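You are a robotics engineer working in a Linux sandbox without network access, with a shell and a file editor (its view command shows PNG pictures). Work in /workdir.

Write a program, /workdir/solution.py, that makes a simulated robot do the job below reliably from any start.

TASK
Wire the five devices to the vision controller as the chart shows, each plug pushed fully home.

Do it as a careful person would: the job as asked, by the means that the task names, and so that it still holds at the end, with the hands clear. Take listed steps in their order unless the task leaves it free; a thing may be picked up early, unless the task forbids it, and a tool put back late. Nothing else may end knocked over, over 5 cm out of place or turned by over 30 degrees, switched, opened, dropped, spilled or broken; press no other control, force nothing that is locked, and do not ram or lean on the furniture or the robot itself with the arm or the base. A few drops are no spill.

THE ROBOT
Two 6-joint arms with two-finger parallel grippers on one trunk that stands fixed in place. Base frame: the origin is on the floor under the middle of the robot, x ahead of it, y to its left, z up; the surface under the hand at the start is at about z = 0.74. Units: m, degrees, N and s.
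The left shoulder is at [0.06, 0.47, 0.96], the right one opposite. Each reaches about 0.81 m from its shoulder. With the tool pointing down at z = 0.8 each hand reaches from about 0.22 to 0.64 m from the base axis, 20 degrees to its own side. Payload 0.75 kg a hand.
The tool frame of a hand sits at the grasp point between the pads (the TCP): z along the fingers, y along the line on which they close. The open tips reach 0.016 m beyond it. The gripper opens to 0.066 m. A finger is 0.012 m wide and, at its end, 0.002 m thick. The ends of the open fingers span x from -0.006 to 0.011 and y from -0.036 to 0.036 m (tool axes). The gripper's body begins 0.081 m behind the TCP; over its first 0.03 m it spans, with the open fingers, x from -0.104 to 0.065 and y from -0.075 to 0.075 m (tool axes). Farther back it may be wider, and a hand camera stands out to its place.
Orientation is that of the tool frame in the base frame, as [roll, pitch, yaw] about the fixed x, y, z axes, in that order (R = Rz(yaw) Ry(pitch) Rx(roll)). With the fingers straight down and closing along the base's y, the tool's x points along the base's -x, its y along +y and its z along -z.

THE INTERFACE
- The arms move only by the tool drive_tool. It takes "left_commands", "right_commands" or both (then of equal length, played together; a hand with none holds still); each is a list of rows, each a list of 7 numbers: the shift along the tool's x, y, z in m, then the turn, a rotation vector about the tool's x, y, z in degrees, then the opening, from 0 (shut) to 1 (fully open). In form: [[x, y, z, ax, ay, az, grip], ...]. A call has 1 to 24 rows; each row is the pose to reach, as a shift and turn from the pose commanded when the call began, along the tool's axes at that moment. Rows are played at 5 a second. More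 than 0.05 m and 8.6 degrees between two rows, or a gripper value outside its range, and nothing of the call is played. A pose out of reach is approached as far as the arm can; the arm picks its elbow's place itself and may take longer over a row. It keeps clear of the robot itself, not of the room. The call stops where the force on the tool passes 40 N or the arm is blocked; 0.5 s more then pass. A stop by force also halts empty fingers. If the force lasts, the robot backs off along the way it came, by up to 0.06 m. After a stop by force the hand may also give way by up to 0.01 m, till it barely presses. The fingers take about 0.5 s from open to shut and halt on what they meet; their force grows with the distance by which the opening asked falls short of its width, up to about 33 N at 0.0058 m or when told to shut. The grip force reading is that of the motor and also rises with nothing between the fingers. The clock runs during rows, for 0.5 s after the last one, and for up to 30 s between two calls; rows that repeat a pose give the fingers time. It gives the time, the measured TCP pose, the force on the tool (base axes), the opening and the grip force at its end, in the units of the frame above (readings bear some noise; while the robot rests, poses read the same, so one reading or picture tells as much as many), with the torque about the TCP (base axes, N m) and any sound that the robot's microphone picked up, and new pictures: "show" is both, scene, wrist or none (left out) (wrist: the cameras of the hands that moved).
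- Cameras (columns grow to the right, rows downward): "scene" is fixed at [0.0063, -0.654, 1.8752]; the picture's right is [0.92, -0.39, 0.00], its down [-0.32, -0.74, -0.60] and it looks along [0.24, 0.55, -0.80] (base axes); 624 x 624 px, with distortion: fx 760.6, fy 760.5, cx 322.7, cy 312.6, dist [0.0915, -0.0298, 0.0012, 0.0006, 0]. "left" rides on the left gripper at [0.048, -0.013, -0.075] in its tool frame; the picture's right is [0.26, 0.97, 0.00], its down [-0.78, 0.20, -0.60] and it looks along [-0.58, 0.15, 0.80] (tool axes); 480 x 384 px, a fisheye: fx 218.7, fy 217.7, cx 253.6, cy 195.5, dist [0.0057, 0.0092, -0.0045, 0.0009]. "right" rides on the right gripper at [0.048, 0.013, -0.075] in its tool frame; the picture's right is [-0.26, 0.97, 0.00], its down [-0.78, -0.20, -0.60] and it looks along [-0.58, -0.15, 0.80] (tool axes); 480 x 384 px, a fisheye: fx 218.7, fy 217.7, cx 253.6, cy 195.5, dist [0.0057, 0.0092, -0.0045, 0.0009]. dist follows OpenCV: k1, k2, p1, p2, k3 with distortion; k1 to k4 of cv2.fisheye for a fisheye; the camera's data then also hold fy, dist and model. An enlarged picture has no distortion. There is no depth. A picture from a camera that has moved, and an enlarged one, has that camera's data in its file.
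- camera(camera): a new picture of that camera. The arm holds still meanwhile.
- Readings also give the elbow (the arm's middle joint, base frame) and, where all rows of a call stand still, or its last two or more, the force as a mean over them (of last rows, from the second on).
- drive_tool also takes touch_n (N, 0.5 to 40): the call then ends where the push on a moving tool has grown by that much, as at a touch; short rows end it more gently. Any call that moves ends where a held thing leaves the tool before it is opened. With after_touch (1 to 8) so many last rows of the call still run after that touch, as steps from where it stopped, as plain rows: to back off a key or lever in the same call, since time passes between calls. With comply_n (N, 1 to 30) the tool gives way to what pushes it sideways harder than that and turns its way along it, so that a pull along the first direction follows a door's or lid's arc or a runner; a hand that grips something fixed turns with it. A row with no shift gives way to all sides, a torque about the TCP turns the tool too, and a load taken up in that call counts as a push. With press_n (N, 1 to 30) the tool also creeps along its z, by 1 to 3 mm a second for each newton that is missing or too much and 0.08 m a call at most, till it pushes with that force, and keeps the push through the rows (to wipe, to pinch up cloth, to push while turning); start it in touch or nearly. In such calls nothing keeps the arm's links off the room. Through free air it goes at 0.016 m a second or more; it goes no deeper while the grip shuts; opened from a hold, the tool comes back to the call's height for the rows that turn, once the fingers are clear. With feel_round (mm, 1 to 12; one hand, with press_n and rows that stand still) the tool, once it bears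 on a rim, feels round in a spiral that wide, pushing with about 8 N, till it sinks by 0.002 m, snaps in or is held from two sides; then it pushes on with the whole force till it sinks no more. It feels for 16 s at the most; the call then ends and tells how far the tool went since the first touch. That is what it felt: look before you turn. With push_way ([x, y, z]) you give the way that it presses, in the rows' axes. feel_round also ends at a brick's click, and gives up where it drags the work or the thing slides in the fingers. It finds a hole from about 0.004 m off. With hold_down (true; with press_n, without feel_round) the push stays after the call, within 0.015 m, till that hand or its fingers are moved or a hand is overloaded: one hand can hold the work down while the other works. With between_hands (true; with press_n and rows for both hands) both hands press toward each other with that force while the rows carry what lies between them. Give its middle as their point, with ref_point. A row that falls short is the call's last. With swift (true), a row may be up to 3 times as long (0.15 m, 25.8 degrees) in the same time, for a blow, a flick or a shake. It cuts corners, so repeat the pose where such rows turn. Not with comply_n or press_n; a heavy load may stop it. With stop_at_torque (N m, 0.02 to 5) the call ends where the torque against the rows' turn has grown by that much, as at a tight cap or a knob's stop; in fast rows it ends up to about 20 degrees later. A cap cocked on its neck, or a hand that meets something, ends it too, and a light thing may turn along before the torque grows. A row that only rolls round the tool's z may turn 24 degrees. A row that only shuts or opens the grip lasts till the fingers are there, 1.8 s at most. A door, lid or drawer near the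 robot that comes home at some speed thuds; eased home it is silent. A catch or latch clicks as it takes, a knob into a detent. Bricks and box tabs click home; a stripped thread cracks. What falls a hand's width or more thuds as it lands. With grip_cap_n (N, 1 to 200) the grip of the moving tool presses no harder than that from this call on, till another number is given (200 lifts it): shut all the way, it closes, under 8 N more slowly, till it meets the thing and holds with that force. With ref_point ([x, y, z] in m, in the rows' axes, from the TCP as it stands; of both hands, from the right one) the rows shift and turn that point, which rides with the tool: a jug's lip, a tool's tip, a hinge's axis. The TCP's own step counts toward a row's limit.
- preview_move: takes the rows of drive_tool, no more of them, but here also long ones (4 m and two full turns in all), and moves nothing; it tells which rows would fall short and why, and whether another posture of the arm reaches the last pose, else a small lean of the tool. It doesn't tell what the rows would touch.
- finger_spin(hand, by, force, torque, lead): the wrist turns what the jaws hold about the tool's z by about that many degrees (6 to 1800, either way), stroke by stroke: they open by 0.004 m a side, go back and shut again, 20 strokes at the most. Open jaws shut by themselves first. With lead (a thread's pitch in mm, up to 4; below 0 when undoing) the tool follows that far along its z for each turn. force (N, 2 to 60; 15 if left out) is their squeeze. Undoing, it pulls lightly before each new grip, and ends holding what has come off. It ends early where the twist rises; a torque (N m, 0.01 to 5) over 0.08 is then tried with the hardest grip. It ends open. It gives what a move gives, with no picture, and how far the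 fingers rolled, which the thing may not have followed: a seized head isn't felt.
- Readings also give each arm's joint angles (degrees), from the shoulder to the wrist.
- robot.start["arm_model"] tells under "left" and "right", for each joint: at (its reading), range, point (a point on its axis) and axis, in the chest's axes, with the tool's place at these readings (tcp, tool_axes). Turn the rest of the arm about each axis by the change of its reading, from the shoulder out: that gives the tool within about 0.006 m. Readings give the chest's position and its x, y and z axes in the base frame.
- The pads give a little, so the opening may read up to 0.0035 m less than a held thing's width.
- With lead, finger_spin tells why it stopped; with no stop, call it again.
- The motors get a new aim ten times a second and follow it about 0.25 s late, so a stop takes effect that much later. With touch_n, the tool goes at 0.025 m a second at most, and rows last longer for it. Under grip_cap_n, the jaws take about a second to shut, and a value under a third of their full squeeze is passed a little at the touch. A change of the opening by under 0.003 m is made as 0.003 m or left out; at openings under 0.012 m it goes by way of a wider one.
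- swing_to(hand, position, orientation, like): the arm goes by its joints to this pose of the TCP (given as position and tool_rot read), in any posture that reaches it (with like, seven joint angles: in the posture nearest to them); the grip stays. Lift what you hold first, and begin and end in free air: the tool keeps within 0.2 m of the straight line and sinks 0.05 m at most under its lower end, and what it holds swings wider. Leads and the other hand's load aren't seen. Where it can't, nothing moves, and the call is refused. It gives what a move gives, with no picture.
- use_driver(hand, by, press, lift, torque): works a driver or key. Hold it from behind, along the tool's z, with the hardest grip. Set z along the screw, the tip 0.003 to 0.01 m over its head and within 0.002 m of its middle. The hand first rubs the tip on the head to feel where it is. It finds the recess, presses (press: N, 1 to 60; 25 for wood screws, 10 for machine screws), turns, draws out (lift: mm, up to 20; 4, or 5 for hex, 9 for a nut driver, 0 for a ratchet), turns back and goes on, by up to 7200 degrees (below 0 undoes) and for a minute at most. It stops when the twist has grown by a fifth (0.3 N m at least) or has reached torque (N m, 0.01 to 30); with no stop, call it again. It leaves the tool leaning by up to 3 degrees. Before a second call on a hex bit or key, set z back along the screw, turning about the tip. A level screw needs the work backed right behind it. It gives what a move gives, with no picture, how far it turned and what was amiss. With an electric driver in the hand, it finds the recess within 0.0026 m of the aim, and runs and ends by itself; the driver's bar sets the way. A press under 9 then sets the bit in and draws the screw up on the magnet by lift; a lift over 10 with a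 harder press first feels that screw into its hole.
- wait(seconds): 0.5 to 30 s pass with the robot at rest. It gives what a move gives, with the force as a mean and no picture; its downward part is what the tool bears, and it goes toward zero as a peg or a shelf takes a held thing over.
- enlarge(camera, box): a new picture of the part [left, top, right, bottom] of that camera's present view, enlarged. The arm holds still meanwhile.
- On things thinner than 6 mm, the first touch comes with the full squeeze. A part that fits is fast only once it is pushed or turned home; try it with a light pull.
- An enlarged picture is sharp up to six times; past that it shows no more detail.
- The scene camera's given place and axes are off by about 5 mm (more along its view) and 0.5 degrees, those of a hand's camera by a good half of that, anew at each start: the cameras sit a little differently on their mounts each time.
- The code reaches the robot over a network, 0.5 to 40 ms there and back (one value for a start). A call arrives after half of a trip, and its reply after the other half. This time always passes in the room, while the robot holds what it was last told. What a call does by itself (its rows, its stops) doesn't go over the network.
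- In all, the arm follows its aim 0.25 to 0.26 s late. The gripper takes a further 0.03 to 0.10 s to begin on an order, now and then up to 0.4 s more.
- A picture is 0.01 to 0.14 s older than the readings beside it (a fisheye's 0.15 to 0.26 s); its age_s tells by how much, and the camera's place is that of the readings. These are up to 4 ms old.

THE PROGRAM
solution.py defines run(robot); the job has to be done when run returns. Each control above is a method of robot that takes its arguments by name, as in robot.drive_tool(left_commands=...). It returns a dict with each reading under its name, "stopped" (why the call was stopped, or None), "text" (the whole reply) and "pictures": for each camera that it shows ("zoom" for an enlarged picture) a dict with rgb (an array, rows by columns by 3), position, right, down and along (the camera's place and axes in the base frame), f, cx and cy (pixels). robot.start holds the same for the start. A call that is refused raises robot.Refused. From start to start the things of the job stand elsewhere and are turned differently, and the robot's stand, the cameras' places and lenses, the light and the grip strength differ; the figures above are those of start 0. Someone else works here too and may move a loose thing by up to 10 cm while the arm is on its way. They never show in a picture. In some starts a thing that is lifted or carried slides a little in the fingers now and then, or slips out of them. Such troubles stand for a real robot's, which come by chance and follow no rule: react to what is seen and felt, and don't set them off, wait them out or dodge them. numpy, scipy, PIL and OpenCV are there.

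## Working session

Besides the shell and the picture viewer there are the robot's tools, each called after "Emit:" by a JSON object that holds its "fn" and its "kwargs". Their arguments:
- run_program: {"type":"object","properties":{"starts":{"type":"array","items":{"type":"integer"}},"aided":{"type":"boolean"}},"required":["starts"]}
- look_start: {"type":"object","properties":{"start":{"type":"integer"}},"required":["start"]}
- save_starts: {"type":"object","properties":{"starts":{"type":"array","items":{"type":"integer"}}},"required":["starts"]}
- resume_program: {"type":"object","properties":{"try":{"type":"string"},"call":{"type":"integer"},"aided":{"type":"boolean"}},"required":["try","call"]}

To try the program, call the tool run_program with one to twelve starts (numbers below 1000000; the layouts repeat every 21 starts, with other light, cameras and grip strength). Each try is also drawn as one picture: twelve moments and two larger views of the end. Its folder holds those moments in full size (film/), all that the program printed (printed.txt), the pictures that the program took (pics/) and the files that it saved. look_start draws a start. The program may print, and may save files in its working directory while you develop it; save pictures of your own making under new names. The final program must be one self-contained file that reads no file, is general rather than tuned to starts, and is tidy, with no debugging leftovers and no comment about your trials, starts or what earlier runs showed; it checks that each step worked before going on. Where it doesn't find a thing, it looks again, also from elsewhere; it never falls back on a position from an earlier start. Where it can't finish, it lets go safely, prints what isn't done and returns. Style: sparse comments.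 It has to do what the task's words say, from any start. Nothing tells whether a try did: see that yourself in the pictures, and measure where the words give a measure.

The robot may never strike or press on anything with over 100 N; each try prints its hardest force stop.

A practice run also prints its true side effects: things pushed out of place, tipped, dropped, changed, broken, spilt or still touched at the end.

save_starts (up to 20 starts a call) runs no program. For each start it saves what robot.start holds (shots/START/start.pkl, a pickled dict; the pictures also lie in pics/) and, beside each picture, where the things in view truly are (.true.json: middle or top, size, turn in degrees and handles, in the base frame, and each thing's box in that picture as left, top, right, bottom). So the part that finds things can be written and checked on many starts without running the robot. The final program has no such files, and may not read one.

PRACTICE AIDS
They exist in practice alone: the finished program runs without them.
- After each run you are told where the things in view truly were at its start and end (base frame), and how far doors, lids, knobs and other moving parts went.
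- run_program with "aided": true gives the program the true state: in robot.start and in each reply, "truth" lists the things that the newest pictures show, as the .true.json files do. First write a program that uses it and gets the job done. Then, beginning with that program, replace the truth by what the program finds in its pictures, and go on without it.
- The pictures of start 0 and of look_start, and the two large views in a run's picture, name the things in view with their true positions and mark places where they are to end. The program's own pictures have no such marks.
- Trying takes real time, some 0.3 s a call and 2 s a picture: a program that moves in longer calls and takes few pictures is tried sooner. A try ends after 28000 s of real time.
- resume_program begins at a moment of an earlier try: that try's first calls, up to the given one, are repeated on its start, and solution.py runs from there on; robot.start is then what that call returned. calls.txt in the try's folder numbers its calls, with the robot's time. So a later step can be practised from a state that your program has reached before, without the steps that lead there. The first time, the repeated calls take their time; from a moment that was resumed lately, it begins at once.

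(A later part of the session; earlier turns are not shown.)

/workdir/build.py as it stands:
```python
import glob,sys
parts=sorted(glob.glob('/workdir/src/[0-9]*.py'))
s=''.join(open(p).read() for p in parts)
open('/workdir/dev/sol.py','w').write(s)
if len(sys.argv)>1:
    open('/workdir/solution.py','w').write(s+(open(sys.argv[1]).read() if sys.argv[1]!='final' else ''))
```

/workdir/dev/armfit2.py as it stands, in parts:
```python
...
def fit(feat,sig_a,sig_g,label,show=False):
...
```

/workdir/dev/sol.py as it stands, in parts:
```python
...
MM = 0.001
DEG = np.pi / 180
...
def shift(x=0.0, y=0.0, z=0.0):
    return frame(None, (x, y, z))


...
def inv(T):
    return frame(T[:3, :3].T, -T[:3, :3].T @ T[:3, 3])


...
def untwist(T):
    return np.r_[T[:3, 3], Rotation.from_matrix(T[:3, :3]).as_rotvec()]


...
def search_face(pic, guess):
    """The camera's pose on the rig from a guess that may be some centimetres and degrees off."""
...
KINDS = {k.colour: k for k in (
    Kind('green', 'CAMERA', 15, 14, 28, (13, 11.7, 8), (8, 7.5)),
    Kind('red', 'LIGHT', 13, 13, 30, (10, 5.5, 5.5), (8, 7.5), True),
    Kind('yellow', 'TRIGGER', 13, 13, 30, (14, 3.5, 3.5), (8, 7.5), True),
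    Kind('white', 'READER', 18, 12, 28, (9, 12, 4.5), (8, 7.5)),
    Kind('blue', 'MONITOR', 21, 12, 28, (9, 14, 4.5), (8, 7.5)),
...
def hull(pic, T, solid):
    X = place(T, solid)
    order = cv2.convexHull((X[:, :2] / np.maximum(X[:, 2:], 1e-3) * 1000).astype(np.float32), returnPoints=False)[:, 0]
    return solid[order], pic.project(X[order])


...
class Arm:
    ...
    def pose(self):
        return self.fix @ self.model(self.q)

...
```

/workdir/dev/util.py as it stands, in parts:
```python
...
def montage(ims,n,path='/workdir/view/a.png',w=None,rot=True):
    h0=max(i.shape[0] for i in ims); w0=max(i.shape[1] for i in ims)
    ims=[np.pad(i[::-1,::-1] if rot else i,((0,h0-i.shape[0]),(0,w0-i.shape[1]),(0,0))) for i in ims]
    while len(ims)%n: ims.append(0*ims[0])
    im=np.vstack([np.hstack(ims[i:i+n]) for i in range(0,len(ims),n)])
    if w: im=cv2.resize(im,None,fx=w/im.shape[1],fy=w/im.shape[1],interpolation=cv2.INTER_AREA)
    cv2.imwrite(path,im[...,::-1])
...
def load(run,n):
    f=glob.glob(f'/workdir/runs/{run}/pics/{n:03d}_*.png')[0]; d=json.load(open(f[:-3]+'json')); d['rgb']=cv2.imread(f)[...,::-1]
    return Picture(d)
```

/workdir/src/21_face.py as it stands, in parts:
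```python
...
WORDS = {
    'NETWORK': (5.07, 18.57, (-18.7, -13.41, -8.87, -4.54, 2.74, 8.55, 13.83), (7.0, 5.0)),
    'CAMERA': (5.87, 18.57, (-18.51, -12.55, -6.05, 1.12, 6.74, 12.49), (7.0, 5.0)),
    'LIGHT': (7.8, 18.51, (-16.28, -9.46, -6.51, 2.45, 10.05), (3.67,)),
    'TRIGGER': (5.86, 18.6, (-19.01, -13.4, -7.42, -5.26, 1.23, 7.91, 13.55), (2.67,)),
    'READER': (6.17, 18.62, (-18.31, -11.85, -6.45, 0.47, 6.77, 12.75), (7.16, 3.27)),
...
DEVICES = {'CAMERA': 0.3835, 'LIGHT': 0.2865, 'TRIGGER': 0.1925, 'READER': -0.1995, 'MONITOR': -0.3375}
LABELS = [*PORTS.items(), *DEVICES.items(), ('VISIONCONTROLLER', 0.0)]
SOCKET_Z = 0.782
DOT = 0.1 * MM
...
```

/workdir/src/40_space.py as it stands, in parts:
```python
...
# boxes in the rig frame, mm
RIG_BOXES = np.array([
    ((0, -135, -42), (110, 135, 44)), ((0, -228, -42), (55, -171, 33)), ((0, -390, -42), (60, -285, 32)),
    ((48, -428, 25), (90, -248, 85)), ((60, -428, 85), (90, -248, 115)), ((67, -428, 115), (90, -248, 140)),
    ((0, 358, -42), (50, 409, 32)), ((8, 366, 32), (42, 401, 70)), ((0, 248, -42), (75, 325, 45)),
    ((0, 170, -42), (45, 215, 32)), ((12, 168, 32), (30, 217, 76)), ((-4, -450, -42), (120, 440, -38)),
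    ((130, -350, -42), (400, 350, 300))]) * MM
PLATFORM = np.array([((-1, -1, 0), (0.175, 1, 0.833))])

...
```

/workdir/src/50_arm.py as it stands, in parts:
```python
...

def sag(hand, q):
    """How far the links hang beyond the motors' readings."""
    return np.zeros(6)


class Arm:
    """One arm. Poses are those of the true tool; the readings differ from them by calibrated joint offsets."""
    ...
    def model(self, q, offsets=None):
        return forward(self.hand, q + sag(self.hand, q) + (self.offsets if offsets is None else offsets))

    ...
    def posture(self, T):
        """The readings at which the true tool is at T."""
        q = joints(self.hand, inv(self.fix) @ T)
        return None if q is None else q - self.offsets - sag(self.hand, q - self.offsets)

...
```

View /workdir/start0/pics/000_scene.png

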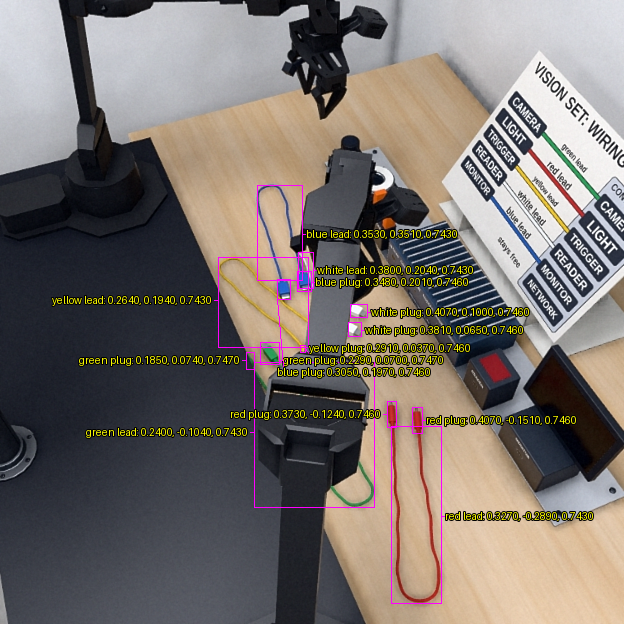

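```bash
cd /workdir; cat dev/armfit2.py; cat shots/0/pics/*scene*.true.json 2>/dev/null | head -80; ls shots/0 shots/0/pics; ls runs/009_start0 runs/009_start0/pics | head -30
```

```text
from util import *
import sys
def torques(h,q):
    e,w,t=links(h,q); s=shoulder(h)
    ms=[(0.8,s+0.75*(e[:3,3]-s)),(1.1,0.5*(e[:3,3]+w[:3,3])),(1.1,place(t,[-0.01,0,-0.12]))]
    ay=turn(2,q[0])[:3,1]
    ax=[(np.array([0,0,1.]),s,0),(ay,s,0),(ay,e[:3,3],1),(w[:3,2],w[:3,3],2),(w[:3,1],w[:3,3],2),(t[:3,2],w[:3,3],2)]
    return np.array([sum(a@np.cross(r-p,[0,0,-9.81*m]) for m,r in ms[k:]) for a,p,k in ax])
V=[]
for run in sorted(glob.glob('runs/009*'))+sorted(glob.glob('runs/010*')):
    for h,q,tool,back,L in pickle.load(open(run+'/views.pkl','rb')):
        V.append(dict(run=run,h=h,q=q,tool=tool,back=back,L=L,tau=torques(h,q)))
V=[v for i,v in enumerate(V)]
runs=sorted({v['run'] for v in V}); arms=sorted({(v['run'],v['h']) for v in V}); NR,NA=len(runs),len(arms)
def jac(h,q):
    T=forward(h,q); return np.array([untwist(inv(T)@forward(h,q+1e-6*k))/1e-6 for k in np.eye(6)]).T
def fit(feat,sig_a,sig_g,label,show=False):
    # feat(v) -> (6 x na per-arm, 6 x ng global) joint-space features ; plus per-arm tool twist and base twist
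    for v in V: v['A'],v['G']=feat(v)
    na=len(sig_a); ng=len(sig_g); PA=na+12
    sig=np.r_[np.tile([0.05,0.1,0.05],NR),np.tile(np.r_[sig_a,TOOLS,BASES],NA),sig_g,GX]; x0=np.r_[np.tile([0.52,0,0],NR),np.zeros(PA*NA+ng+NX)]; x=x0.copy()
    def model(p,v):
        r,a,g=p[:3],p[3:3+PA],p[3+PA:]
        S=frame(None,shoulder(v['h'])); T=S@twist(a[na+6:])@inv(S)@forward(v['h'],v['q']+v['A']@a[:na]+v['G']@g[:ng])@twist(a[na:na+6]+g[ng+2:ng+8])
        C=v['tool']@inv(v['back']); C[:3,3]*=1+g[ng+1]
        return untwist(inv(shift(r[0],r[1],SOCKET_Z+g[ng])@turn(2,r[2])@turn(1,g[ng+8])@C)@T@inv(v['back']))
    for v in V: v['idx']=[3*runs.index(v['run'])+k for k in range(3)]+[3*NR+PA*arms.index((v['run'],v['h']))+k for k in range(PA)]+list(range(len(x)-ng-NX,len(x)))
    for it in range(5):
        H=np.diag(1/sig**2); gr=(x-x0)/sig**2; cost=0
        for v in V:
            idx=v['idx']; p=x[idx]; e=v['L']@model(p,v)
            if it in(0,2): v['J']=np.array([(v['L']@model(p+1e-6*k,v)-e)/1e-6 for k in np.eye(len(p))]).T
            J=v['J']; w=1/(1+e@e/30) if it>1 else 1; H[np.ix_(idx,idx)]+=w*J.T@J; gr[idx]+=w*J.T@e; cost+=30*np.log(1+e@e/30)
        x-=np.linalg.solve(H,gr)
    E=np.array([model(x[v['idx']],v) for v in V])*U
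    print(label,'cost %.0f prior %.0f'%(cost,(((x-x0)/sig)**2).sum()),'mad',np.median(abs(E),0)*1.48,'g',np.degrees(x[len(x)-ng-NX:-NX]),'dz,scale,tool,tilt',x[-NX:]*np.r_[1000,100,U,1/DEG])
    if show:
        for i,a in enumerate(arms): print(a[0][-6:],a[1][0],np.degrees(x[3*NR+PA*i:][:na]),x[3*NR+PA*i+na:][:12]*np.r_[U,U])
    return x,E
I=np.eye(6); so=np.array([1.2,.8,.8,3,3,3])*DEG
TOOLS=BASES=np.full(6,1e-7)
NX=9; GX=np.r_[0.01,0.05,np.full(7,1e-7)]
sg=lambda v:np.diag(np.tanh(v['tau']/[1,.3,.3,.05,.05,.02]))
if __name__=='__main__':
    fit(lambda v:(I,np.zeros((6,0))),so,[],'offs')
    fit(lambda v:(I,np.diag(v['tau'])),so,np.full(6,0.1),'sag')
    GX=np.r_[0.01,0.05,np.full(3,0.005),np.full(3,0.02),0.02]
    fit(lambda v:(I,np.diag(v['tau'])),so,np.full(6,0.1),'sag+tool',True)
    GX=np.r_[0.01,0.05,np.full(7,1e-7)]
    x,E=fit(lambda v:(np.c_[I,np.diag(v['tau'])],np.diag(v['tau'])),np.r_[so,np.array([1,.05,.1,1,1,1])*DEG],np.full(6,0.1),'persag',True)
    x,E=fit(lambda v:(np.c_[I,np.diag(v['q']-[0,.5,1.7,0,.8,0])],np.diag(v['tau'])),np.r_[so,np.full(6,0.01)],np.full(6,0.1),'gain',True)
{"time_s": 0.0, "things": [{"name": "green lead", "centre": [0.24, -0.104, 0.743], "corners": [[0.283, -0.237, 0.742], [0.233, 0.048, 0.747], [0.189, 0.052, 0.747], [0.244, -0.238, 0.742]], "top_z": 0.747, "box": [254, 362, 374, 507]}, {"name": "green plug", "centre": [0.185, 0.074, 0.747], "size": [0.015, 0.014, 0.049], "yaw": 11.0, "tilt": 90, "foot_top_z": [0.74, 0.754], "box": [246, 352, 254, 369]}, {"name": "green plug", "centre": [0.229, 0.07, 0.747], "size": [0.015, 0.014, 0.049], "yaw": 11.0, "tilt": 90, "foot_top_z": [0.74, 0.754], "box": [260, 342, 279, 364]}, {"name": "red lead", "centre": [0.327, -0.289, 0.743], "corners": [[0.399, -0.171, 0.746], [0.365, -0.144, 0.746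], [0.26, -0.391, 0.742], [0.3, -0.408, 0.742]], "top_z": 0.747, "box": [391, 426, 441, 603]}, {"name": "red plug", "centre": [0.373, -0.124, 0.746], "size": [0.013, 0.013, 0.048], "yaw": -23.0, "tilt": 90, "foot_top_z": [0.74, 0.753], "box": [387, 401, 396, 427]}, {"name": "red plug", "centre": [0.407, -0.151, 0.746], "size": [0.013, 0.013, 0.048], "yaw": -23.0, "tilt": 90, "foot_top_z": [0.74, 0.753], "box": [412, 407, 422, 433]}, {"name": "yellow lead", "centre": [0.264, 0.194, 0.743], "corners": [[0.326, 0.08, 0.746], [0.247, 0.309, 0.742], [0.212, 0.3, 0.742], [0.287, 0.061, 0.746]], "top_z": 0.747, "box": [218, 257, 308, 347]}, {"name": "yellow plug", "centre": [0.291, 0.037, 0.746], "size": [0.013, 0.013, 0.052], "yaw": -170.0, "tilt": 90, "foot_top_z": [0.74, 0.753], "box": [300, 345, 305, 352]}, {"name": "yellow plug", "centre": [0.33, 0.057, 0.746], "size": [0.013, 0.013, 0.052], "yaw": -170.0, "tilt": 90, "foot_top_z": [0.74, 0.753]}, {"name": "white lead", "centre": [0.38, 0.204, 0.743], "corners": [[0.412, 0.297, 0.742], [0.379, 0.298, 0.742], [0.369, 0.082, 0.746], [0.369, 0.082, 0.746]], "top_z": 0.746, "box": [298, 252, 313, 288]}, {"name": "white plug", "centre": [0.381, 0.065, 0.746], "size": [0.018, 0.012, 0.045], "yaw": -143.0, "tilt": 90, "foot_top_z": [0.74, 0.752], "box": [348, 322, 361, 336]}, {"name": "white plug", "centre": [0.407, 0.1, 0.746], "size": [0.018, 0.012, 0.045], "yaw": -143.0, "tilt": 90, "foot_top_z": [0.74, 0.752], "box": [350, 304, 367, 317]}, {"name": "blue lead", "centre": [0.353, 0.351, 0.743], "corners": [[0.396, 0.461, 0.742], [0.358, 0.468, 0.742], [0.308, 0.217, 0.746], [0.352, 0.221, 0.746]], "top_z": 0.746, "box": [257, 185, 302, 280]}, {"name": "blue plug", "centre": [0.305, 0.197, 0.746], "size": [0.021, 0.012, 0.045],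 "yaw": 170.0, "tilt": 90, "foot_top_z": [0.74, 0.752], "box": [277, 279, 290, 299]}, {"name": "blue plug", "centre": [0.348, 0.201, 0.746], "size": [0.021, 0.012, 0.045], "yaw": 170.0, "tilt": 90, "foot_top_z": [0.74, 0.752], "box": [297, 271, 311, 291]}]}shots/0:
pics
start.pkl

shots/0/pics:
000_left.json
000_left.png
000_left.true.json
000_right.json
000_right.png
000_right.true.json
000_scene.json
000_scene.png
000_scene.true.json
runs/009_start0:
calls.txt
film
film.png
log.pkl
pics
printed.txt
solution.py
views.pkl

runs/009_start0/pics:
000_left.json
000_left.png
000_right.json
000_right.png
000_scene.json
000_scene.png
002_zoom.json
002_zoom.png
006_zoom.json
006_zoom.png
011_left.json
011_left.png
012_zoom.json
012_zoom.png
015_left.json
015_left.png
016_zoom.json
016_zoom.png
020_left.json
```

```bash
cd /workdir; cat > dev/rescale.py <<'EOF'
import re,sys
sys.path.insert(0,'dev')
import sol,numpy as np
k=44/45
s=open('src/21_face.py').read()
g=open('src/20_glyphs.py').read()
print('WORDS' in g, 'WORDS = ' in s)
txt='WORDS = {\n'
for w,(cap,z,ed,out) in sol.WORDS.items():
    e=', '.join('%g'%round(x*k,2) for x in ed)
    o=', '.join('%g'%round(x*k,2) for x in out)+(',' if len(out)==1 else '')
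    line="    '%s': (%g, %g, (%s), (%s)),\n"%(w,round(cap*k,2),round(z*k,2),e,o)
    txt+=line
txt+='}\n'
print(txt)
print({a:round(b*k,4) for a,b in sol.DEVICES.items()})
print(np.round(sol.RIG_BOXES*1000*k).astype(int).tolist())
EOF
python3 dev/rescale.py; tail -3 src/20_glyphs.py | cut -c1-100; head -5 src/21_face.py
```

```text
False True
WORDS = {
    'NETWORK': (4.96, 18.16, (-18.28, -13.11, -8.67, -4.44, 2.68, 8.36, 13.52), (6.84, 4.89)),
    'CAMERA': (5.74, 18.16, (-18.1, -12.27, -5.92, 1.1, 6.59, 12.21), (6.84, 4.89)),
    'LIGHT': (7.63, 18.1, (-15.92, -9.25, -6.37, 2.4, 9.83), (3.59,)),
    'TRIGGER': (5.73, 18.19, (-18.59, -13.1, -7.26, -5.14, 1.2, 7.73, 13.25), (2.61,)),
    'READER': (6.03, 18.21, (-17.9, -11.59, -6.31, 0.46, 6.62, 12.47), (7, 3.2)),
    'MONITOR': (5.48, 18.05, (-17.94, -11.65, -5.23, 0.47, 2.2, 7.09, 13.32), (8, 3.13)),
    'VISIONCONTROLLER': (5.23, -23.93, (-39.66, -34.19, -32.36, -27.2, -25.31, -19.31, -12.08, -6.79, -0.8, 4.23, 9.21, 14.3, 20.29, 24.85, 29.4, 34.39), ()),
}

{'CAMERA': 0.375, 'LIGHT': 0.2801, 'TRIGGER': 0.1882, 'READER': -0.1951, 'MONITOR': -0.33}
[[[0, -132, -41], [108, 132, 43]], [[0, -223, -41], [54, -167, 32]], [[0, -381, -41], [59, -279, 31]], [[47, -418, 24], [88, -242, 83]], [[59, -418, 83], [88, -242, 112]], [[66, -418, 112], [88, -242, 137]], [[0, 350, -41], [49, 400, 31]], [[8, 358, 31], [41, 392, 68]], [[0, 242, -41], [73, 318, 44]], [[0, 166, -41], [44, 210, 31]], [[12, 164, 31], [29, 212, 74]], [[-4, -440, -41], [117, 430, -37]], [[127, -342, -41], [391, 342, 293]]]
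    'V': '0 0 13 0 28 48 44 0 57 0 35 60 22 60',
    'W': '0 0 13 0 23 48 34 0 48 0 59 48 69 0 82 0 67 60 52 60 41 13 30 60 16 60',
}
# word: letter height, height over the socket, left edges of the letters, half size of the socket's outline (mm)
WORDS = {
    'NETWORK': (5.07, 18.57, (-18.7, -13.41, -8.87, -4.54, 2.74, 8.55, 13.83), (7.0, 5.0)),
    'CAMERA': (5.87, 18.57, (-18.51, -12.55, -6.05, 1.12, 6.74, 12.49), (7.0, 5.0)),
    'LIGHT': (7.8, 18.51, (-16.28, -9.46, -6.51, 2.45, 10.05), (3.67,)),
```

```bash
cd /workdir; python3 - <<'EOF'
import re
s=open('src/21_face.py').read()
a=s.index('WORDS = {'); b=s.index('LABELS = ')
new='''WORDS = {
    'NETWORK': (4.96, 18.16, (-18.28, -13.11, -8.67, -4.44, 2.68, 8.36, 13.52), (6.84, 4.89)),
    'CAMERA': (5.74, 18.16, (-18.1, -12.27, -5.92, 1.1, 6.59, 12.21), (6.84, 4.89)),
    'LIGHT': (7.63, 18.1, (-15.92, -9.25, -6.37, 2.4, 9.83), (3.59,)),
    'TRIGGER': (5.73, 18.19, (-18.59, -13.1, -7.26, -5.14, 1.2, 7.73, 13.25), (2.61,)),
    'READER': (6.03, 18.21, (-17.9, -11.59, -6.31, 0.46, 6.62, 12.47), (7.0, 3.17)),
    'MONITOR': (5.48, 18.05, (-17.94, -11.65, -5.23, 0.47, 2.2, 7.09, 13.32), (8.0, 3.15)),
    'VISIONCONTROLLER': (5.23, -23.93, (-39.66, -34.19, -32.36, -27.2, -25.31, -19.31, -12.08, -6.79, -0.8, 4.23,
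                                        9.21, 14.3, 20.29, 24.85, 29.4, 34.39), ()),
}
PORTS = {'NETWORK': 0.11, 'CAMERA': 0.066, 'LIGHT': 0.022, 'TRIGGER': -0.022, 'READER': -0.066, 'MONITOR': -0.11}
DEVICES = {'CAMERA': 0.375, 'LIGHT': 0.28, 'TRIGGER': 0.188, 'READER': -0.195, 'MONITOR': -0.33}
'''
s=s[:a]+new+s[b:]
s=s.replace('0.0185','0.018').replace('SOCKET_Z = 0.782','SOCKET_Z = 0.785')
open('src/21_face.py','w').write(s)
s=open('src/40_space.py').read()
a=s.index('RIG_BOXES = '); b=s.index('PLATFORM = ')
s=s[:a]+'''RIG_BOXES = np.array([
    ((0, -132, -45), (108, 132, 43)), ((0, -223, -45), (54, -167, 32)), ((0, -381, -45), (59, -279, 31)),
    ((47, -418, 24), (88, -242, 83)), ((59, -418, 83), (88, -242, 112)), ((66, -418, 112), (88, -242, 137)),
    ((0, 350, -45), (49, 400, 31)), ((8, 358, 31), (41, 392, 68)), ((0, 242, -45), (73, 318, 44)),
    ((0, 166, -45), (44, 210, 31)), ((12, 164, 31), (29, 212, 74)), ((-4, -440, -45), (117, 430, -37)),
    ((127, -342, -45), (391, 342, 293))]) * MM
'''+s[b:]
open('src/40_space.py','w').write(s)
s=open('src/50_arm.py').read()
s=s.replace('''def sag(hand, q):
    """How far the links hang beyond the motors' readings."""
    return np.zeros(6)


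''','').replace('q + sag(self.hand, q) + (','q + (').replace("q - self.offsets - sag(self.hand, q - self.offsets)","q - self.offsets")
open('src/50_arm.py','w').write(s)
EOF
python3 build.py; python3 - <<'EOF'
import sys; sys.path.insert(0,'/workdir/dev')
from util import *
print(open('/workdir/runs/009_start0/calls.txt').read()[:1500])
EOF
```

```text
1 2.1 s drive_tool
2 2.1 s enlarge
3 3.5 s swing_to
4 6.7 s drive_tool
5 6.7 s enlarge
6 8.1 s swing_to
7 13.4 s drive_tool
8 15.9 s drive_tool
9 15.9 s camera
10 15.9 s enlarge
11 27.8 s drive_tool
12 27.8 s camera
13 27.8 s enlarge
14 33.6 s drive_tool
15 34.3 s drive_tool
16 34.3 s camera
17 34.3 s enlarge
18 39.3 s drive_tool
19 39.4 s camera
20 39.4 s enlarge
21 44.1 s drive_tool
22 44.1 s camera
23 44.2 s enlarge
24 50.8 s drive_tool
25 50.8 s camera
26 50.8 s enlarge
27 53.6 s drive_tool
28 53.6 s camera
29 53.6 s enlarge
30 59.5 s drive_tool
31 64.8 s drive_tool
32 66.7 s drive_tool
33 66.7 s camera
34 66.8 s enlarge
35 75.9 s drive_tool
36 81.2 s drive_tool
37 83.8 s drive_tool
38 83.8 s camera
39 83.8 s enlarge
40 88.0 s drive_tool
41 88.0 s camera
42 88.0 s enlarge
43 94.0 s drive_tool
44 99.4 s drive_tool
45 100.5 s drive_tool
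46 100.5 s camera
47 100.5 s enlarge
48 104.1 s drive_tool
49 104.1 s camera
50 104.1 s enlarge
51 111.4 s drive_tool
52 111.4 s camera
53 111.4 s enlarge
54 119.8 s drive_tool
55 125.1 s drive_tool
56 129.0 s drive_tool
57 129.0 s camera
58 129.1 s enlarge
59 138.1 s drive_tool
60 143.4 s drive_tool
61 144.1 s drive_tool
62 144.1 s camera
63 144.2 s enlarge
64 153.2 s drive_tool
65 158.5 s drive_tool
66 161.1 s drive_tool
67 161.1 s camera
68 161.1 s enlarge
69 168.3 s drive_tool
70 168.3 s camera
71 168.3 s enlarge
72 179.4 s drive_tool
73 181.1 s drive_tool
74 181.1 s camera
75 181.1 s enlarge
76 186.6 s drive_tool
77 186.6 s camera
78 18
```

```bash
cd /workdir; cat > dev/t7.py <<'EOF'
import armfit2 as A
from armfit2 import *
for v in V:
    C=v['tool']@inv(v['back']); C[:3,3]*=44/45; v['tool']=C@v['back']
A.GX=np.r_[0.01,1e-6,np.full(7,1e-7)]
fit(lambda v:(I,np.zeros((6,0))),so,[],'offs',True)
A.GX=np.r_[0.01,1e-6,np.full(3,0.005),np.full(3,0.02),0.02]
fit(lambda v:(I,np.zeros((6,0))),so,[],'offs+tool')
fit(lambda v:(I,np.diag(v['tau'])),so,np.full(6,0.1),'sag+tool')
fit(lambda v:(I,I),so,np.full(6,0.1),'mean+tool')
A.GX=np.r_[0.01,1e-6,np.full(7,1e-7)]
A.TOOLS=np.r_[np.full(3,0.0015),np.full(3,0.4*DEG)]
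fit(lambda v:(I,np.zeros((6,0))),so,[],'offs+pertool',True)
EOF
cd dev; sed -i "s#glob.glob('runs/009\*'))+sorted(glob.glob('runs/010\*'))#glob.glob('/workdir/runs/009*'))#" armfit2.py; time python3 t7.py
```

```text
offs cost 692 prior 31 mad [0.92 1.31 0.66 0.3  0.25 0.26] g [] dz,scale,tool,tilt [ 2.89 -0.   -0.    0.    0.   -0.   -0.   -0.    0.  ]
start0 l [-1.06 -0.31 -0.25  1.94 -0.88 -0.35] [-0.  0.  0. -0. -0. -0. -0.  0. -0.  0. -0. -0.]
start0 r [-2.13 -1.02  0.11  3.82  3.09 -0.86] [ 0.  0.  0. -0. -0. -0.  0. -0. -0.  0.  0. -0.]
start1 l [-0.34  0.06 -0.76  1.82  1.15 -0.21] [-0. -0.  0. -0.  0. -0. -0. -0.  0.  0. -0. -0.]
start1 r [-0.49  0.3  -0.8  -0.58  2.08 -2.01] [ 0.  0. -0.  0. -0. -0.  0.  0.  0. -0. -0. -0.]
start2 l [ 1.44 -0.51 -0.27  0.04  2.52 -1.38] [-0.  0.  0. -0.  0. -0.  0.  0. -0.  0. -0.  0.]
start2 r [-0.12  0.01 -0.74  2.18 -2.33 -0.72] [ 0. -0. -0.  0. -0. -0. -0. -0.  0. -0. -0. -0.]
start3 l [-2.32  0.   -0.74  5.66 -2.38  1.38] [-0.  0.  0. -0.  0.  0. -0. -0.  0.  0. -0. -0.]
start3 r [-1.47 -0.11 -0.38  1.53  0.3  -0.22] [ 0.  0. -0.  0.  0. -0.  0.  0.  0. -0. -0. -0.]
offs+tool cost 586 prior 28 mad [0.78 1.39 0.69 0.32 0.2  0.25] g [] dz,scale,tool,tilt [-1.08 -0.    0.36  0.11  0.69 -0.17  0.14 -0.38  0.59]
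sag+tool cost 580 prior 30 mad [0.81 1.41 0.69 0.29 0.2  0.26] g [ 0.    0.02 -0.03 -0.3  -0.11  2.6 ] dz,scale,tool,tilt [ 0.05 -0.    0.56  0.12  0.38 -0.17  0.25 -0.39  0.57]
mean+tool cost 586 prior 19 mad [0.79 1.4  0.69 0.33 0.21 0.25] g [-0.83 -0.17 -0.17  2.    0.34 -0.67] dz,scale,tool,tilt [-0.99 -0.    0.35  0.12  0.67 -0.17  0.14 -0.03  0.59]
offs+pertool cost 541 prior 42 mad [0.79 1.26 0.39 0.32 0.18 0.22] g [] dz,scale,tool,tilt [ 3.28 -0.    0.    0.    0.   -0.   -0.   -0.    0.  ]
start0 l [-1.08 -0.6   0.11  1.94 -1.03 -0.63] [-0.48  0.2   0.65 -0.31 -0.1  -0.01 -0.    0.    0.    0.   -0.   -0.  ]
start0 r [-2.19 -1.01 -0.18  3.78  3.34 -1.21] [ 0.65  0.67  0.84 -0.36  0.05 -0.02  0.   -0.   -0.    0.    0.   -0.  ]
start1 l [-0.65 -0.42 -0.2   1.83  0.74 -0.44] [-0.99 -0.07  1.71 -0.62  0.16 -0.01 -0.    0.   -0.    0.   -0.   -0.  ]
start1 r [-0.48  0.04 -0.32 -0.5   2.01 -1.93] [ 0.06  0.11 -0.98  0.06 -0.24 -0.03  0.   -0.    0.   -0.   -0.   -0.  ]
start2 l [ 1.19 -0.71 -0.15  0.11  2.5  -1.49] [ 0.38  0.48  0.71 -0.18  0.14 -0.03  0.    0.   -0.    0.   -0.    0.  ]
start2 r [-0.05 -0.38 -0.26  2.21 -2.49 -0.49] [ 0.71 -0.78  0.32  0.28 -0.06 -0.01 -0.   -0.    0.   -0.   -0.   -0.  ]
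start3 l [-2.55 -0.31 -0.37  5.66 -2.58  1.16] [-0.47  0.75  0.75 -0.39  0.04  0.02 -0.   -0.   -0.    0.   -0.   -0.  ]
start3 r [-1.5  -0.11 -0.29  1.56  0.28 -0.23] [ 0.82  0.35 -1.64  0.04 -0.01 -0.    0.    0.    0.   -0.   -0.   -0.  ]
real	0m13.868s
user	0m14.001s
sys	0m0.068s
```

```bash
cd /workdir; cut -c1-170 runs/009_start2/printed.txt | sed -n 1,24p; ls runs/009_start2/pics/*.png | sed 's#.*/##' | tr '\n' ' '; for s in 0 1 3; do grep -E "^(left|right) (True|False)" runs/009_start$s/printed.txt; done
```

```text
left 0.87 0.9891304347826086 [ 0.75 -2.81  4.64  0.01  0.02 -0.05] [-0.29 -0.24 -0.06 -0.03  0.08  0.07] [208. 181. 153.]
right 0.8636363636363636 0.9540229885057471 [ 0.96 -0.12 -5.3   0.   -0.02 -0.01] [-0.2   0.05 -0.61  0.01 -0.02 -0.02] [200. 170. 138.]
left True [0.51 0.09 0.78] -1.1796946338342087 [ 0.1  -0.1  -0.19  0.97  1.7  -1.71]
0 True 9 [ 1.83  1.64 -1.25 -0.27 -0.    0.04] [-3.39 15.25  1.96  3.43 -0.39  2.14] [ 0.17  0.51 -1.36  1.9   0.77 -1.22]
1 True -33 [-0.66 -1.61 -0.79 -0.   -0.    0.37] [ 3.64 -8.95  3.71 -0.26  1.73 -0.62] [-0.    0.15 -0.51  0.56  2.22 -1.66]
2 True 44 [-1.68  0.81  1.75 -0.18 -0.16  0.21] [ 1.49 -1.59 -1.63 -0.32  0.48  0.13] [-0.01  0.03 -0.45  0.18  2.25 -1.35]
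3 True -1 [ 2.89  1.6   6.21 -0.27  0.61  0.01] [0.48 2.05 0.41 0.09 0.13 0.1 ] [-0.02  0.02 -0.42  0.17  2.27 -1.39]
4 True -24 [-4.56  0.14 -1.13 -0.26 -0.55  0.25] [ 2.12  7.74  3.02  0.17 -1.14  0.37] [-0.02  0.67 -1.39  0.09  2.39 -1.23]
5 True -4 [ 0.29 -0.33 -0.22 -0.08 -0.02 -0.26] [-0.24 -1.39 -1.04 -0.12  0.25  0.05] [-0.02  0.58 -1.3   0.02  2.41 -1.18]
6 True -27 [ 4.44  3.22  4.35 -0.57  1.16 -0.07] [ 0.44  1.38  0.14  0.12  0.27 -0.07] [-0.03  0.58 -1.3   0.    2.44 -1.2 ]
7 True -27 [-3.73  0.61 -2.95 -0.03 -1.    0.01] [ 4.85  2.07  2.69 -0.27 -0.57  0.04] [-0.02  0.63 -1.34  0.05  2.42 -1.19]
8 False 76 [-0.51  0.84 -0.88  0.2   0.11  0.42]  [-0.02  0.63 -1.34  0.05  2.42 -1.19]
9 False 109 [ 0.69 -0.56  0.03  0.32 -0.09  0.13]  [-0.02  0.63 -1.34  0.05  2.42 -1.19]
10 True -97 [ 2.4  -1.82  3.61  0.46  0.45 -0.63] [ 3.   -0.15  0.7  -0.84  0.03  0.35] [-0.01  0.72 -1.47  0.09  2.37 -1.12]
11 True 56 [-1.46  1.39 -1.56  0.06  0.16 -0.15] [-0.8   1.63  3.31  0.53 -0.24 -0.35] [-0.01  0.74 -1.48  0.14  2.36 -1.21]
12 True -108 [ 0.15  0.72  1.32 -0.1  -0.07  0.2 ] [-1.03  0.26 -0.18 -0.07  0.24 -0.08] [-0.01  0.7  -1.44  0.15  2.35 -1.21]
13 False 99 [-0.31  0.48  3.7  -0.32 -0.27 -0.07]  [-0.01  0.7  -1.44  0.15  2.35 -1.21]
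right False [0.52 0.09 0.78] -0.5267093614323209 [0. 0. 0. 0. 0. 0.]
0 False -21 [-1.71  1.39 -0.41 -0.06 -0.17 -0.27]  [0. 0. 0. 0. 0. 0.]
1 True -38 [-2.35 -1.1   4.1   0.46 -0.22  0.27] [  9.83 -15.57   4.3   -0.61   2.11   2.55] [-1.04  0.1   0.45  1.1  -3.45  0.38]
2 True -21 [ 2.    0.27 -1.09  0.34 -0.11 -0.05] [ 3.79  0.27 -4.66 -0.4   0.91 -1.29] [-0.85 -0.35  0.53  2.1  -3.06 -0.76]
3 True -19 [11.18 -3.9   9.9   1.38  0.75 -0.97] [ 0.69 -0.77  0.75 -0.24 -0.25 -0.03] [-0.8  -0.33  0.62  1.97 -3.24 -0.67]
4 False -11 [-3.92  0.46 -2.63 -0.69 -0.51  0.51]  [-0.8  -0.33  0.62  1.97 -3.24 -0.67]
5 True 29 [ 0.75 -0.59  1.18  0.01 -0.06  0.13] [-0.83 -0.62 -0.36 -0.27  0.17 -0.39] [-0.89 -0.18  0.27  2.1  -3.13 -1.03]
000_left.png 000_right.png 000_scene.png 002_zoom.png 006_zoom.png 011_left.png 012_zoom.png 015_left.png 016_zoom.png 020_left.png 021_zoom.png 024_left.png 025_zoom.png 027_left.png 028_zoom.png 034_left.png 035_zoom.png 041_left.png 042_zoom.png 045_left.png 046_zoom.png 048_left.png 049_zoom.png 053_left.png 054_zoom.png 057_left.png 058_zoom.png 064_left.png 065_zoom.png 071_left.png 072_zoom.png 077_left.png 078_zoom.png 084_left.png 085_zoom.png 091_right.png 092_zoom.png 095_right.png 096_zoom.png 098_right.png 099_zoom.png 102_right.png 103_zoom.png 105_right.png 106_zoom.png 108_right.png 109_zoom.png 113_right.png 114_zoom.png 116_right.png 117_zoom.png 120_right.png 121_zoom.png 126_right.png 127_zoom.png 129_right.png 130_zoom.png 134_right.png 135_zoom.png 140_right.png 141_zoom.png 143_right.png 144_zoom.png 148_right.png 149_zoom.png left True [0.53 0.06 0.78] 0.8882869523649448 [-0.24 -0.02 -0.11  1.4  -0.52 -0.68]
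right True [0.53 0.05 0.78] -0.4474788441516008 [-3.39 -0.7   0.3   2.1   1.84 -0.11]
left True [0.52 0.   0.78] 0.2221934662960761 [-0.05  0.01 -0.07  1.71  1.05 -0.48]
right True [ 0.52 -0.    0.78] -0.4331904354698966 [-0.71  0.29  0.27 -1.23  2.08 -1.13]
left True [0.55 0.02 0.78] 3.252356959626268 [-0.66  0.02 -0.11  4.36 -0.83  0.79]
right True [ 0.53 -0.    0.78] -0.5111637436870127 [-1.94  0.11  0.13  1.03 -0.09  0.05]
```

```bash
cd /workdir; python3 - <<'EOF'
import sys; sys.path.insert(0,'/workdir/dev')
from util import *
montage([load('009_start2',n).rgb for n in (91,92,96,106)],4,w=1600)
EOF
```

```text
(no output)
```

View /workdir/view/a.png

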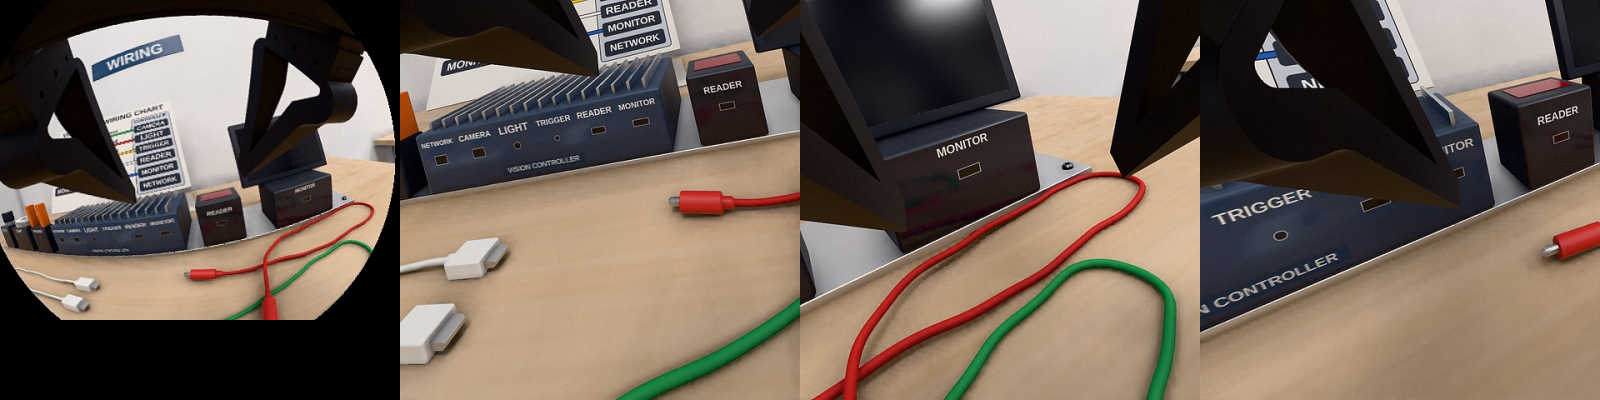

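```bash
cd /workdir; cat > dev/t8.py <<'EOF'
from util import *
import sol
orig=sol.fit_face
def ff(*a,**k):
    r=orig(*a,**k); print('   fit',len(r[2])); return r
sol.fit_face=ff
for run,n in (('009_start2',92),('009_start2',12),('009_start0',12),('009_start1',12),('009_start3',12)):
    pic=load(run,n); t=time.time()
    cam,info,good=search_face(pic,inv(shift(0.52,0.0,0.787))@pic.pose)
    print(run,n,len(good),untwist(pic.pose@inv(cam))*U,time.time()-t)
EOF
cd dev; python3 t8.py
```

```text
   fit 25
   fit 5
009_start2 92 25 [532.34 103.35 793.51  -1.42  -2.47   0.8 ] 4.456501483917236
   fit 11
   fit 43
009_start2 12 43 [496.88  90.14 778.8    0.67   1.42  -2.94] 2.822100877761841
   fit 49
   fit 7
009_start0 12 49 [521.69  67.45 785.23   0.33   0.62   1.96] 2.724541664123535
   fit 56
009_start1 12 56 [510.94   3.11 777.3   -0.33   1.58   0.25] 2.4886388778686523
   fit 12
   fit 8
   fit 30
   fit 6
009_start3 12 30 [541.75  46.74 774.07  -1.39   2.48   7.78] 2.8916852474212646
```

```bash
cd /workdir; cat dev/t1.py; python3 - <<'EOF'
import json,numpy as np
for s in range(20):
    T=[t for t in json.load(open(f'/workdir/shots/{s}/pics/000_scene.true.json'))['things'] if 'plug' in t['name']]
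    print(s,' '.join('%s(%d,%d,%d)'%(t['name'][0],t['centre'][0]*1000,t['centre'][1]*1000,(t['yaw']+90+180)%360-180) for t in T))
EOF
```

```text
from util import *
L=pickle.load(open('runs/006_start0/log.pkl','rb')); ims=[]; out=[]
for i,c in ((6,'blue'),(9,'blue'),(13,'blue'),(16,'white'),(20,'white'),(23,'white'),(27,'yellow'),(30,'yellow'),(34,'yellow'),(54,'green'),(60,'green'),(63,'yellow')):
    pic=load('006_start0',i); K=KINDS[c]; wood=np.median(pic.rgb.reshape(-1,3),0)*1.1; cam=pic.pose.copy(); cam[2,3]+=-0.005 if i<50 else 0.0
    a=cam[:3,:3]@pic.rays(np.array([240,240.])); c0=cam[:3,3]+a*(0.746-cam[2,3])/a[2]
    t=time.time(); F=spot_plugs(pic,cam,K,wood,c0-0.08,c0+0.08); t1=time.time()-t
    im=None
    for s,T in F[:1]:
        G=inv(cam)@T; im=overlay(pic,G,[K.body],(0,255,255))
        T2,H,sh=fit_outline(pic,G,spread(0.02,0.2),plug_outline(pic,K),lambda v:likeness(v,c,wood),(20,12,6,4,3)); overlay(pic,T2,[K.body,K.sleeve,K.pin],im=im)
        print(i,c,len(F),round(s,2),round(sh,2),untwist(inv(G)@T2)*U,np.sqrt(np.diag(np.linalg.inv(H+spread(0.02,0.2))))*U,round(t1,2),round(time.time()-t,2)); out.append((i,c,T2,wood))
    ims.append(pic.rgb if im is None else im)
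montage(ims,4,w=1600); pickle.dump(out,open('dev/t1.pkl','wb'))
0 g(185,74,101) g(229,70,101) r(373,-124,67) r(407,-151,67) y(291,37,-80) y(330,57,-80) w(381,65,-53) w(407,100,-53) b(305,197,-100) b(348,201,-100)
1 g(208,-106,95) g(251,-114,95) r(323,-3,82) r(363,-21,82) y(204,60,-117) y(247,51,-117) w(458,80,-106) w(501,80,-106) b(291,137,-101) b(334,141,-101)
2 g(294,50,103) g(338,52,106) r(372,-120,-10) r(449,-61,-97) y(195,131,-125) y(236,120,-122) w(392,97,-94) w(433,103,-92) b(325,158,-104) b(363,179,-102)
3 g(194,-82,126) g(236,-67,126) r(462,-198,90) r(505,-210,90) y(303,-13,-73) y(340,10,-73) w(451,-40,-124) w(493,-53,-124) b(410,25,-94) b(453,34,-94)
4 g(332,2,80) g(370,-17,78) r(433,26,-90) r(476,3,-107) y(212,197,-96) y(255,205,-96) w(448,128,-73) w(484,152,-73) b(317,77,-89) b(358,90,-89)
5 g(221,-77,96) g(265,-84,96) r(383,-60,104) r(427,-61,104) y(189,93,-120) y(232,82,-120) w(449,15,-68) w(479,43,-59) b(319,12,-104) b(365,26,-111)
6 g(239,-66,80) g(279,-85,80) r(352,-68,72) r(388,-93,72) y(200,109,-97) y(243,115,-97) w(432,59,-73) w(468,82,-73) b(306,83,-102) b(350,87,-102)
7 g(206,-120,88) g(247,-134,88) r(307,-13,99) r(350,-18,99) y(204,138,-127) y(245,123,-127) w(436,104,-114) w(479,98,-114) b(396,13,-84) b(437,30,-84)
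8 g(212,-84,112) g(257,-81,112) r(367,-147,78) r(395,-157,77) y(308,-7,-127) y(349,-23,-127) w(444,46,-63) w(474,76,-60) b(283,56,-83) b(322,76,-75)
9 g(251,-128,105) g(295,-128,105) r(372,-208,116) r(415,-201,116) y(324,12,-114) y(367,6,-114) w(451,88,-113) w(494,83,-113) b(320,127,-73) b(356,151,-73)
10 g(246,-160,114) g(289,-154,114) r(367,-217,54) r(412,-232,66) y(289,3,-113) y(332,-2,-113) w(451,9,-73) w(487,32,-73) b(302,141,-108) b(346,139,-108)
11 g(188,-88,107) g(232,-86,107) r(451,-143,113) r(494,-137,113) y(353,17,-76) y(393,34,-78) w(404,113,-54) w(435,144,-55) b(237,7,-94) b(281,22,-92)
12 g(267,-70,75) g(305,-93,75) r(408,-186,73) r(445,-209,73) y(328,-19,-63) y(360,11,-63) w(437,-27,-73) w(474,-3,-73) b(322,135,-69) b(357,161,-69)
13 g(220,-144,99) g(264,-149,99) r(396,-146,106) r(440,-146,106) y(233,148,-80) y(272,167,-80) w(408,-15,-95) w(451,-6,-95) b(320,157,-84) b(360,174,-84)
14 g(250,-87,129) g(290,-70,129) r(434,46,79) r(473,30,81) y(231,155,-103) y(275,157,-103) w(444,161,-89) w(486,174,-89) b(345,63,-122) b(387,51,-122)
15 g(263,-22,82) g(302,-41,78) r(407,-63,55) r(434,-97,54) y(339,31,-84) y(379,50,-83) w(427,70,-70) w(464,93,-71) b(292,115,-110) b(334,115,-107)
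16 g(364,-73,126) g(406,-58,126) r(390,-219,119) r(433,-209,119) y(205,68,-99) y(249,46,-100) w(445,46,-113) w(488,40,-113) b(288,14,-86) b(329,27,-82)
17 g(232,-84,123) g(274,-72,123) r(434,-132,110) r(478,-129,110) y(222,6,-116) y(268,2,-120) w(354,13,-82) w(391,33,-80) b(278,86,-108) b(323,78,-111)
18 g(201,-94,104) g(244,-89,105) r(349,-99,82) r(390,-116,82) y(189,25,-108) y(232,24,-108) w(380,42,-83) w(417,62,-80) b(280,42,-107) b(317,65,-110)
19 g(230,-167,111) g(274,-163,111) r(406,-171,94) r(449,-180,94) y(319,209,-99) y(363,214,-99) w(459,196,-78) w(498,216,-78) b(269,-17,-128) b(309,-34,-128)
```

```bash
cd /workdir; cat > build.py <<'EOF'
import glob,sys,re
parts=sorted(glob.glob('/workdir/src/[0-9]*.py'))
s=''.join(open(p).read() for p in parts)
hook=open('/workdir/dev/hook.py').read()
open('/workdir/dev/sol.py','w').write(s+hook)
if len(sys.argv)>1:
    if sys.argv[1]=='final':
        s=''.join(l for l in s.splitlines(True) if not l.rstrip().endswith('#D'))
    else:
        s+=hook+open(sys.argv[1]).read()
    open('/workdir/solution.py','w').write(s)
EOF
cat > dev/hook.py <<'EOF'


# ---- development hooks
import sys,os,pickle,time
sys.path.insert(0,'/workdir/dev')
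from rec import Rec
np.set_printoptions(precision=2,suppress=True,linewidth=200)
U=np.repeat([1000,1/DEG],3)
REC=[None]
def ncall(): return REC[0].n if REC[0] else 0
def fmt(v):
    if isinstance(v,np.ndarray) and v.shape==(4,4): v=untwist(v)*U
    if isinstance(v,np.ndarray): return '['+' '.join('%.1f'%x for x in v.ravel())+']'
    return '%.3g'%v if isinstance(v,(float,np.floating)) else str(v)
def log(*a):
    if REC[0] is None: print(*map(fmt,a)); return
    with open('log.txt','a') as f: print('%d'%ncall(),*map(fmt,a),file=f)
def lie(P):
    return np.r_[P[:3,3]*1000,Rotation.from_matrix(P[:3,:3]).as_euler('xyz',degrees=True)]
def show(tag,pic,*items):
    if REC[0] is None: return
    im=pic.rgb.copy()
    for k,(T,solids) in enumerate(items):
        for S in solids:
            cv2.polylines(im,[np.int32(hull(pic,T,S)[1]*16)],True,[(255,0,255),(0,255,255),(255,255,0)][k%3],1,cv2.LINE_AA,4)
    cv2.imwrite('d%04d_%s.jpg'%(ncall(),tag),im[::-1,::-1,::-1],[1,92])
class Pk(pickle.Pickler):
    def persistent_id(s,o):
        if isinstance(o,Rec): return 'robot'
        if isinstance(o,Kind): return o.colour
    def reducer_override(s,o):
        if type(o).__name__ in globals() and globals()[type(o).__name__] is type(o) and not isinstance(o,(Rec,Kind)) and hasattr(o,'__dict__') and type(o).__module__==__name__:
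            d=o.__dict__
            if isinstance(o,Picture): d={**d,'gray':None}
            return mk,(type(o).__name__,),d
        return NotImplemented
import hookhelp
mk=hookhelp.mk; hookhelp.G=globals()
def checkpoint(obj,tag=''):
    if REC[0] is None: return
    with open('ck%04d.pkl'%ncall(),'wb') as f: Pk(f).dump(obj)
    log('CHECKPOINT',tag)
def restore(robot,path):
    class Up(pickle.Unpickler):
        def persistent_load(s,k): return robot if k=='robot' else KINDS[k]
    hookhelp.made.clear(); o=Up(open(path,'rb')).load()
    for p in hookhelp.made:
        if isinstance(p,Picture): p.gray=p.rgb.astype(np.float32).mean(2)
    if robot is not None: robot.n=int(path[-8:-4])
    return o
def record(robot):
    REC[0]=Rec(robot); return REC[0]
EOF
cat > dev/hookhelp.py <<'EOF'
G={}; made=[]
def mk(name):
    o=G[name].__new__(G[name]); made.append(o); return o
EOF
cat > dev/rec.py <<'EOF'
import pickle,numpy as np
class Rec:
    def __init__(s,robot):
        s.r=robot; s.start=robot.start; s.Refused=robot.Refused; s.log=[]; s.n=0
    def __getattr__(s,name):
        f=getattr(s.r,name)
        def g(**kw):
            r=f(**kw); s.n+=1
            s.log.append((s.n,name,kw,{k:v for k,v in r.items() if k!='pictures'},r.get('pictures') and {k:dict(p,rgb=None) for k,p in r['pictures'].items()}))
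            for k,p in (r.get('pictures') or {}).items(): pickle.dump(dict(p,rgb=__import__('cv2').imencode('.png',np.asarray(p['rgb']))[1]),open('p%04d.pkl'%s.n,'wb')) if 0 else 0
            return r
        return g
    def save(s): pickle.dump(s.log,open('log.pkl','wb'))
EOF
python3 - <<'EOF'
import pickle
L=pickle.load(open('/workdir/runs/009_start0/log.pkl','rb'))
print(L[0][2]['text']); print(L[0][2].keys()); print(L[1][2]['text'])
EOF
```

```text
time: 2.1
left_position: [0.3587, 0.3294, 0.9808]
left_tool_rot: [-179.7, -14.9, 180.0]
left_contact_force: [6.8, -2.6, 0.9]
left_wrist_torque: [0.11, 0.15, 0.0]
left_width: 0.0659
left_gripper_force: 0.1
left_joint angles: [21.8, 5.5, 0.0, 99.9, 5.7, 88.6, 20.9]
left_elbow: [0.1419, 0.4371, 1.2531]
right_position: [0.2827, -0.0543, 1.0645]
right_tool_rot: [-179.1, -0.5, -179.7]
right_contact_force: [-3.3, -6.9, -4.3]
right_wrist_torque: [0.16, -0.09, -0.02]
right_width: 0.0659
right_gripper_force: 0.1
right_joint angles: [61.8, 25.0, 0.0, 53.9, 0.0, 102.1, 61.5]
right_elbow: [0.1452, -0.311, 1.2069]
left joints allow a turn about the tool's z of: [190.0, -150.0]
chest position: [0.0001, 0.0001, 0.9599]
chest axes: [[1.0, 0.0, 0.0], [0.0, 1.0, 0.0], [0.0, 0.0, 1.0]]
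dict_keys(['stopped', 'text', 'time', 'left_position', 'left_tool_rot', 'left_contact_force', 'left_wrist_torque', 'left_width', 'left_gripper_force', 'left_joint angles', 'left_elbow', 'right_position', 'right_tool_rot', 'right_contact_force', 'right_wrist_torque', 'right_width', 'right_gripper_force', 'right_joint angles', 'right_elbow', "left joints allow a turn about the tool's z of", 'chest position', 'chest axes'])
2.04 times; it has an f, cx and cy of its own
```

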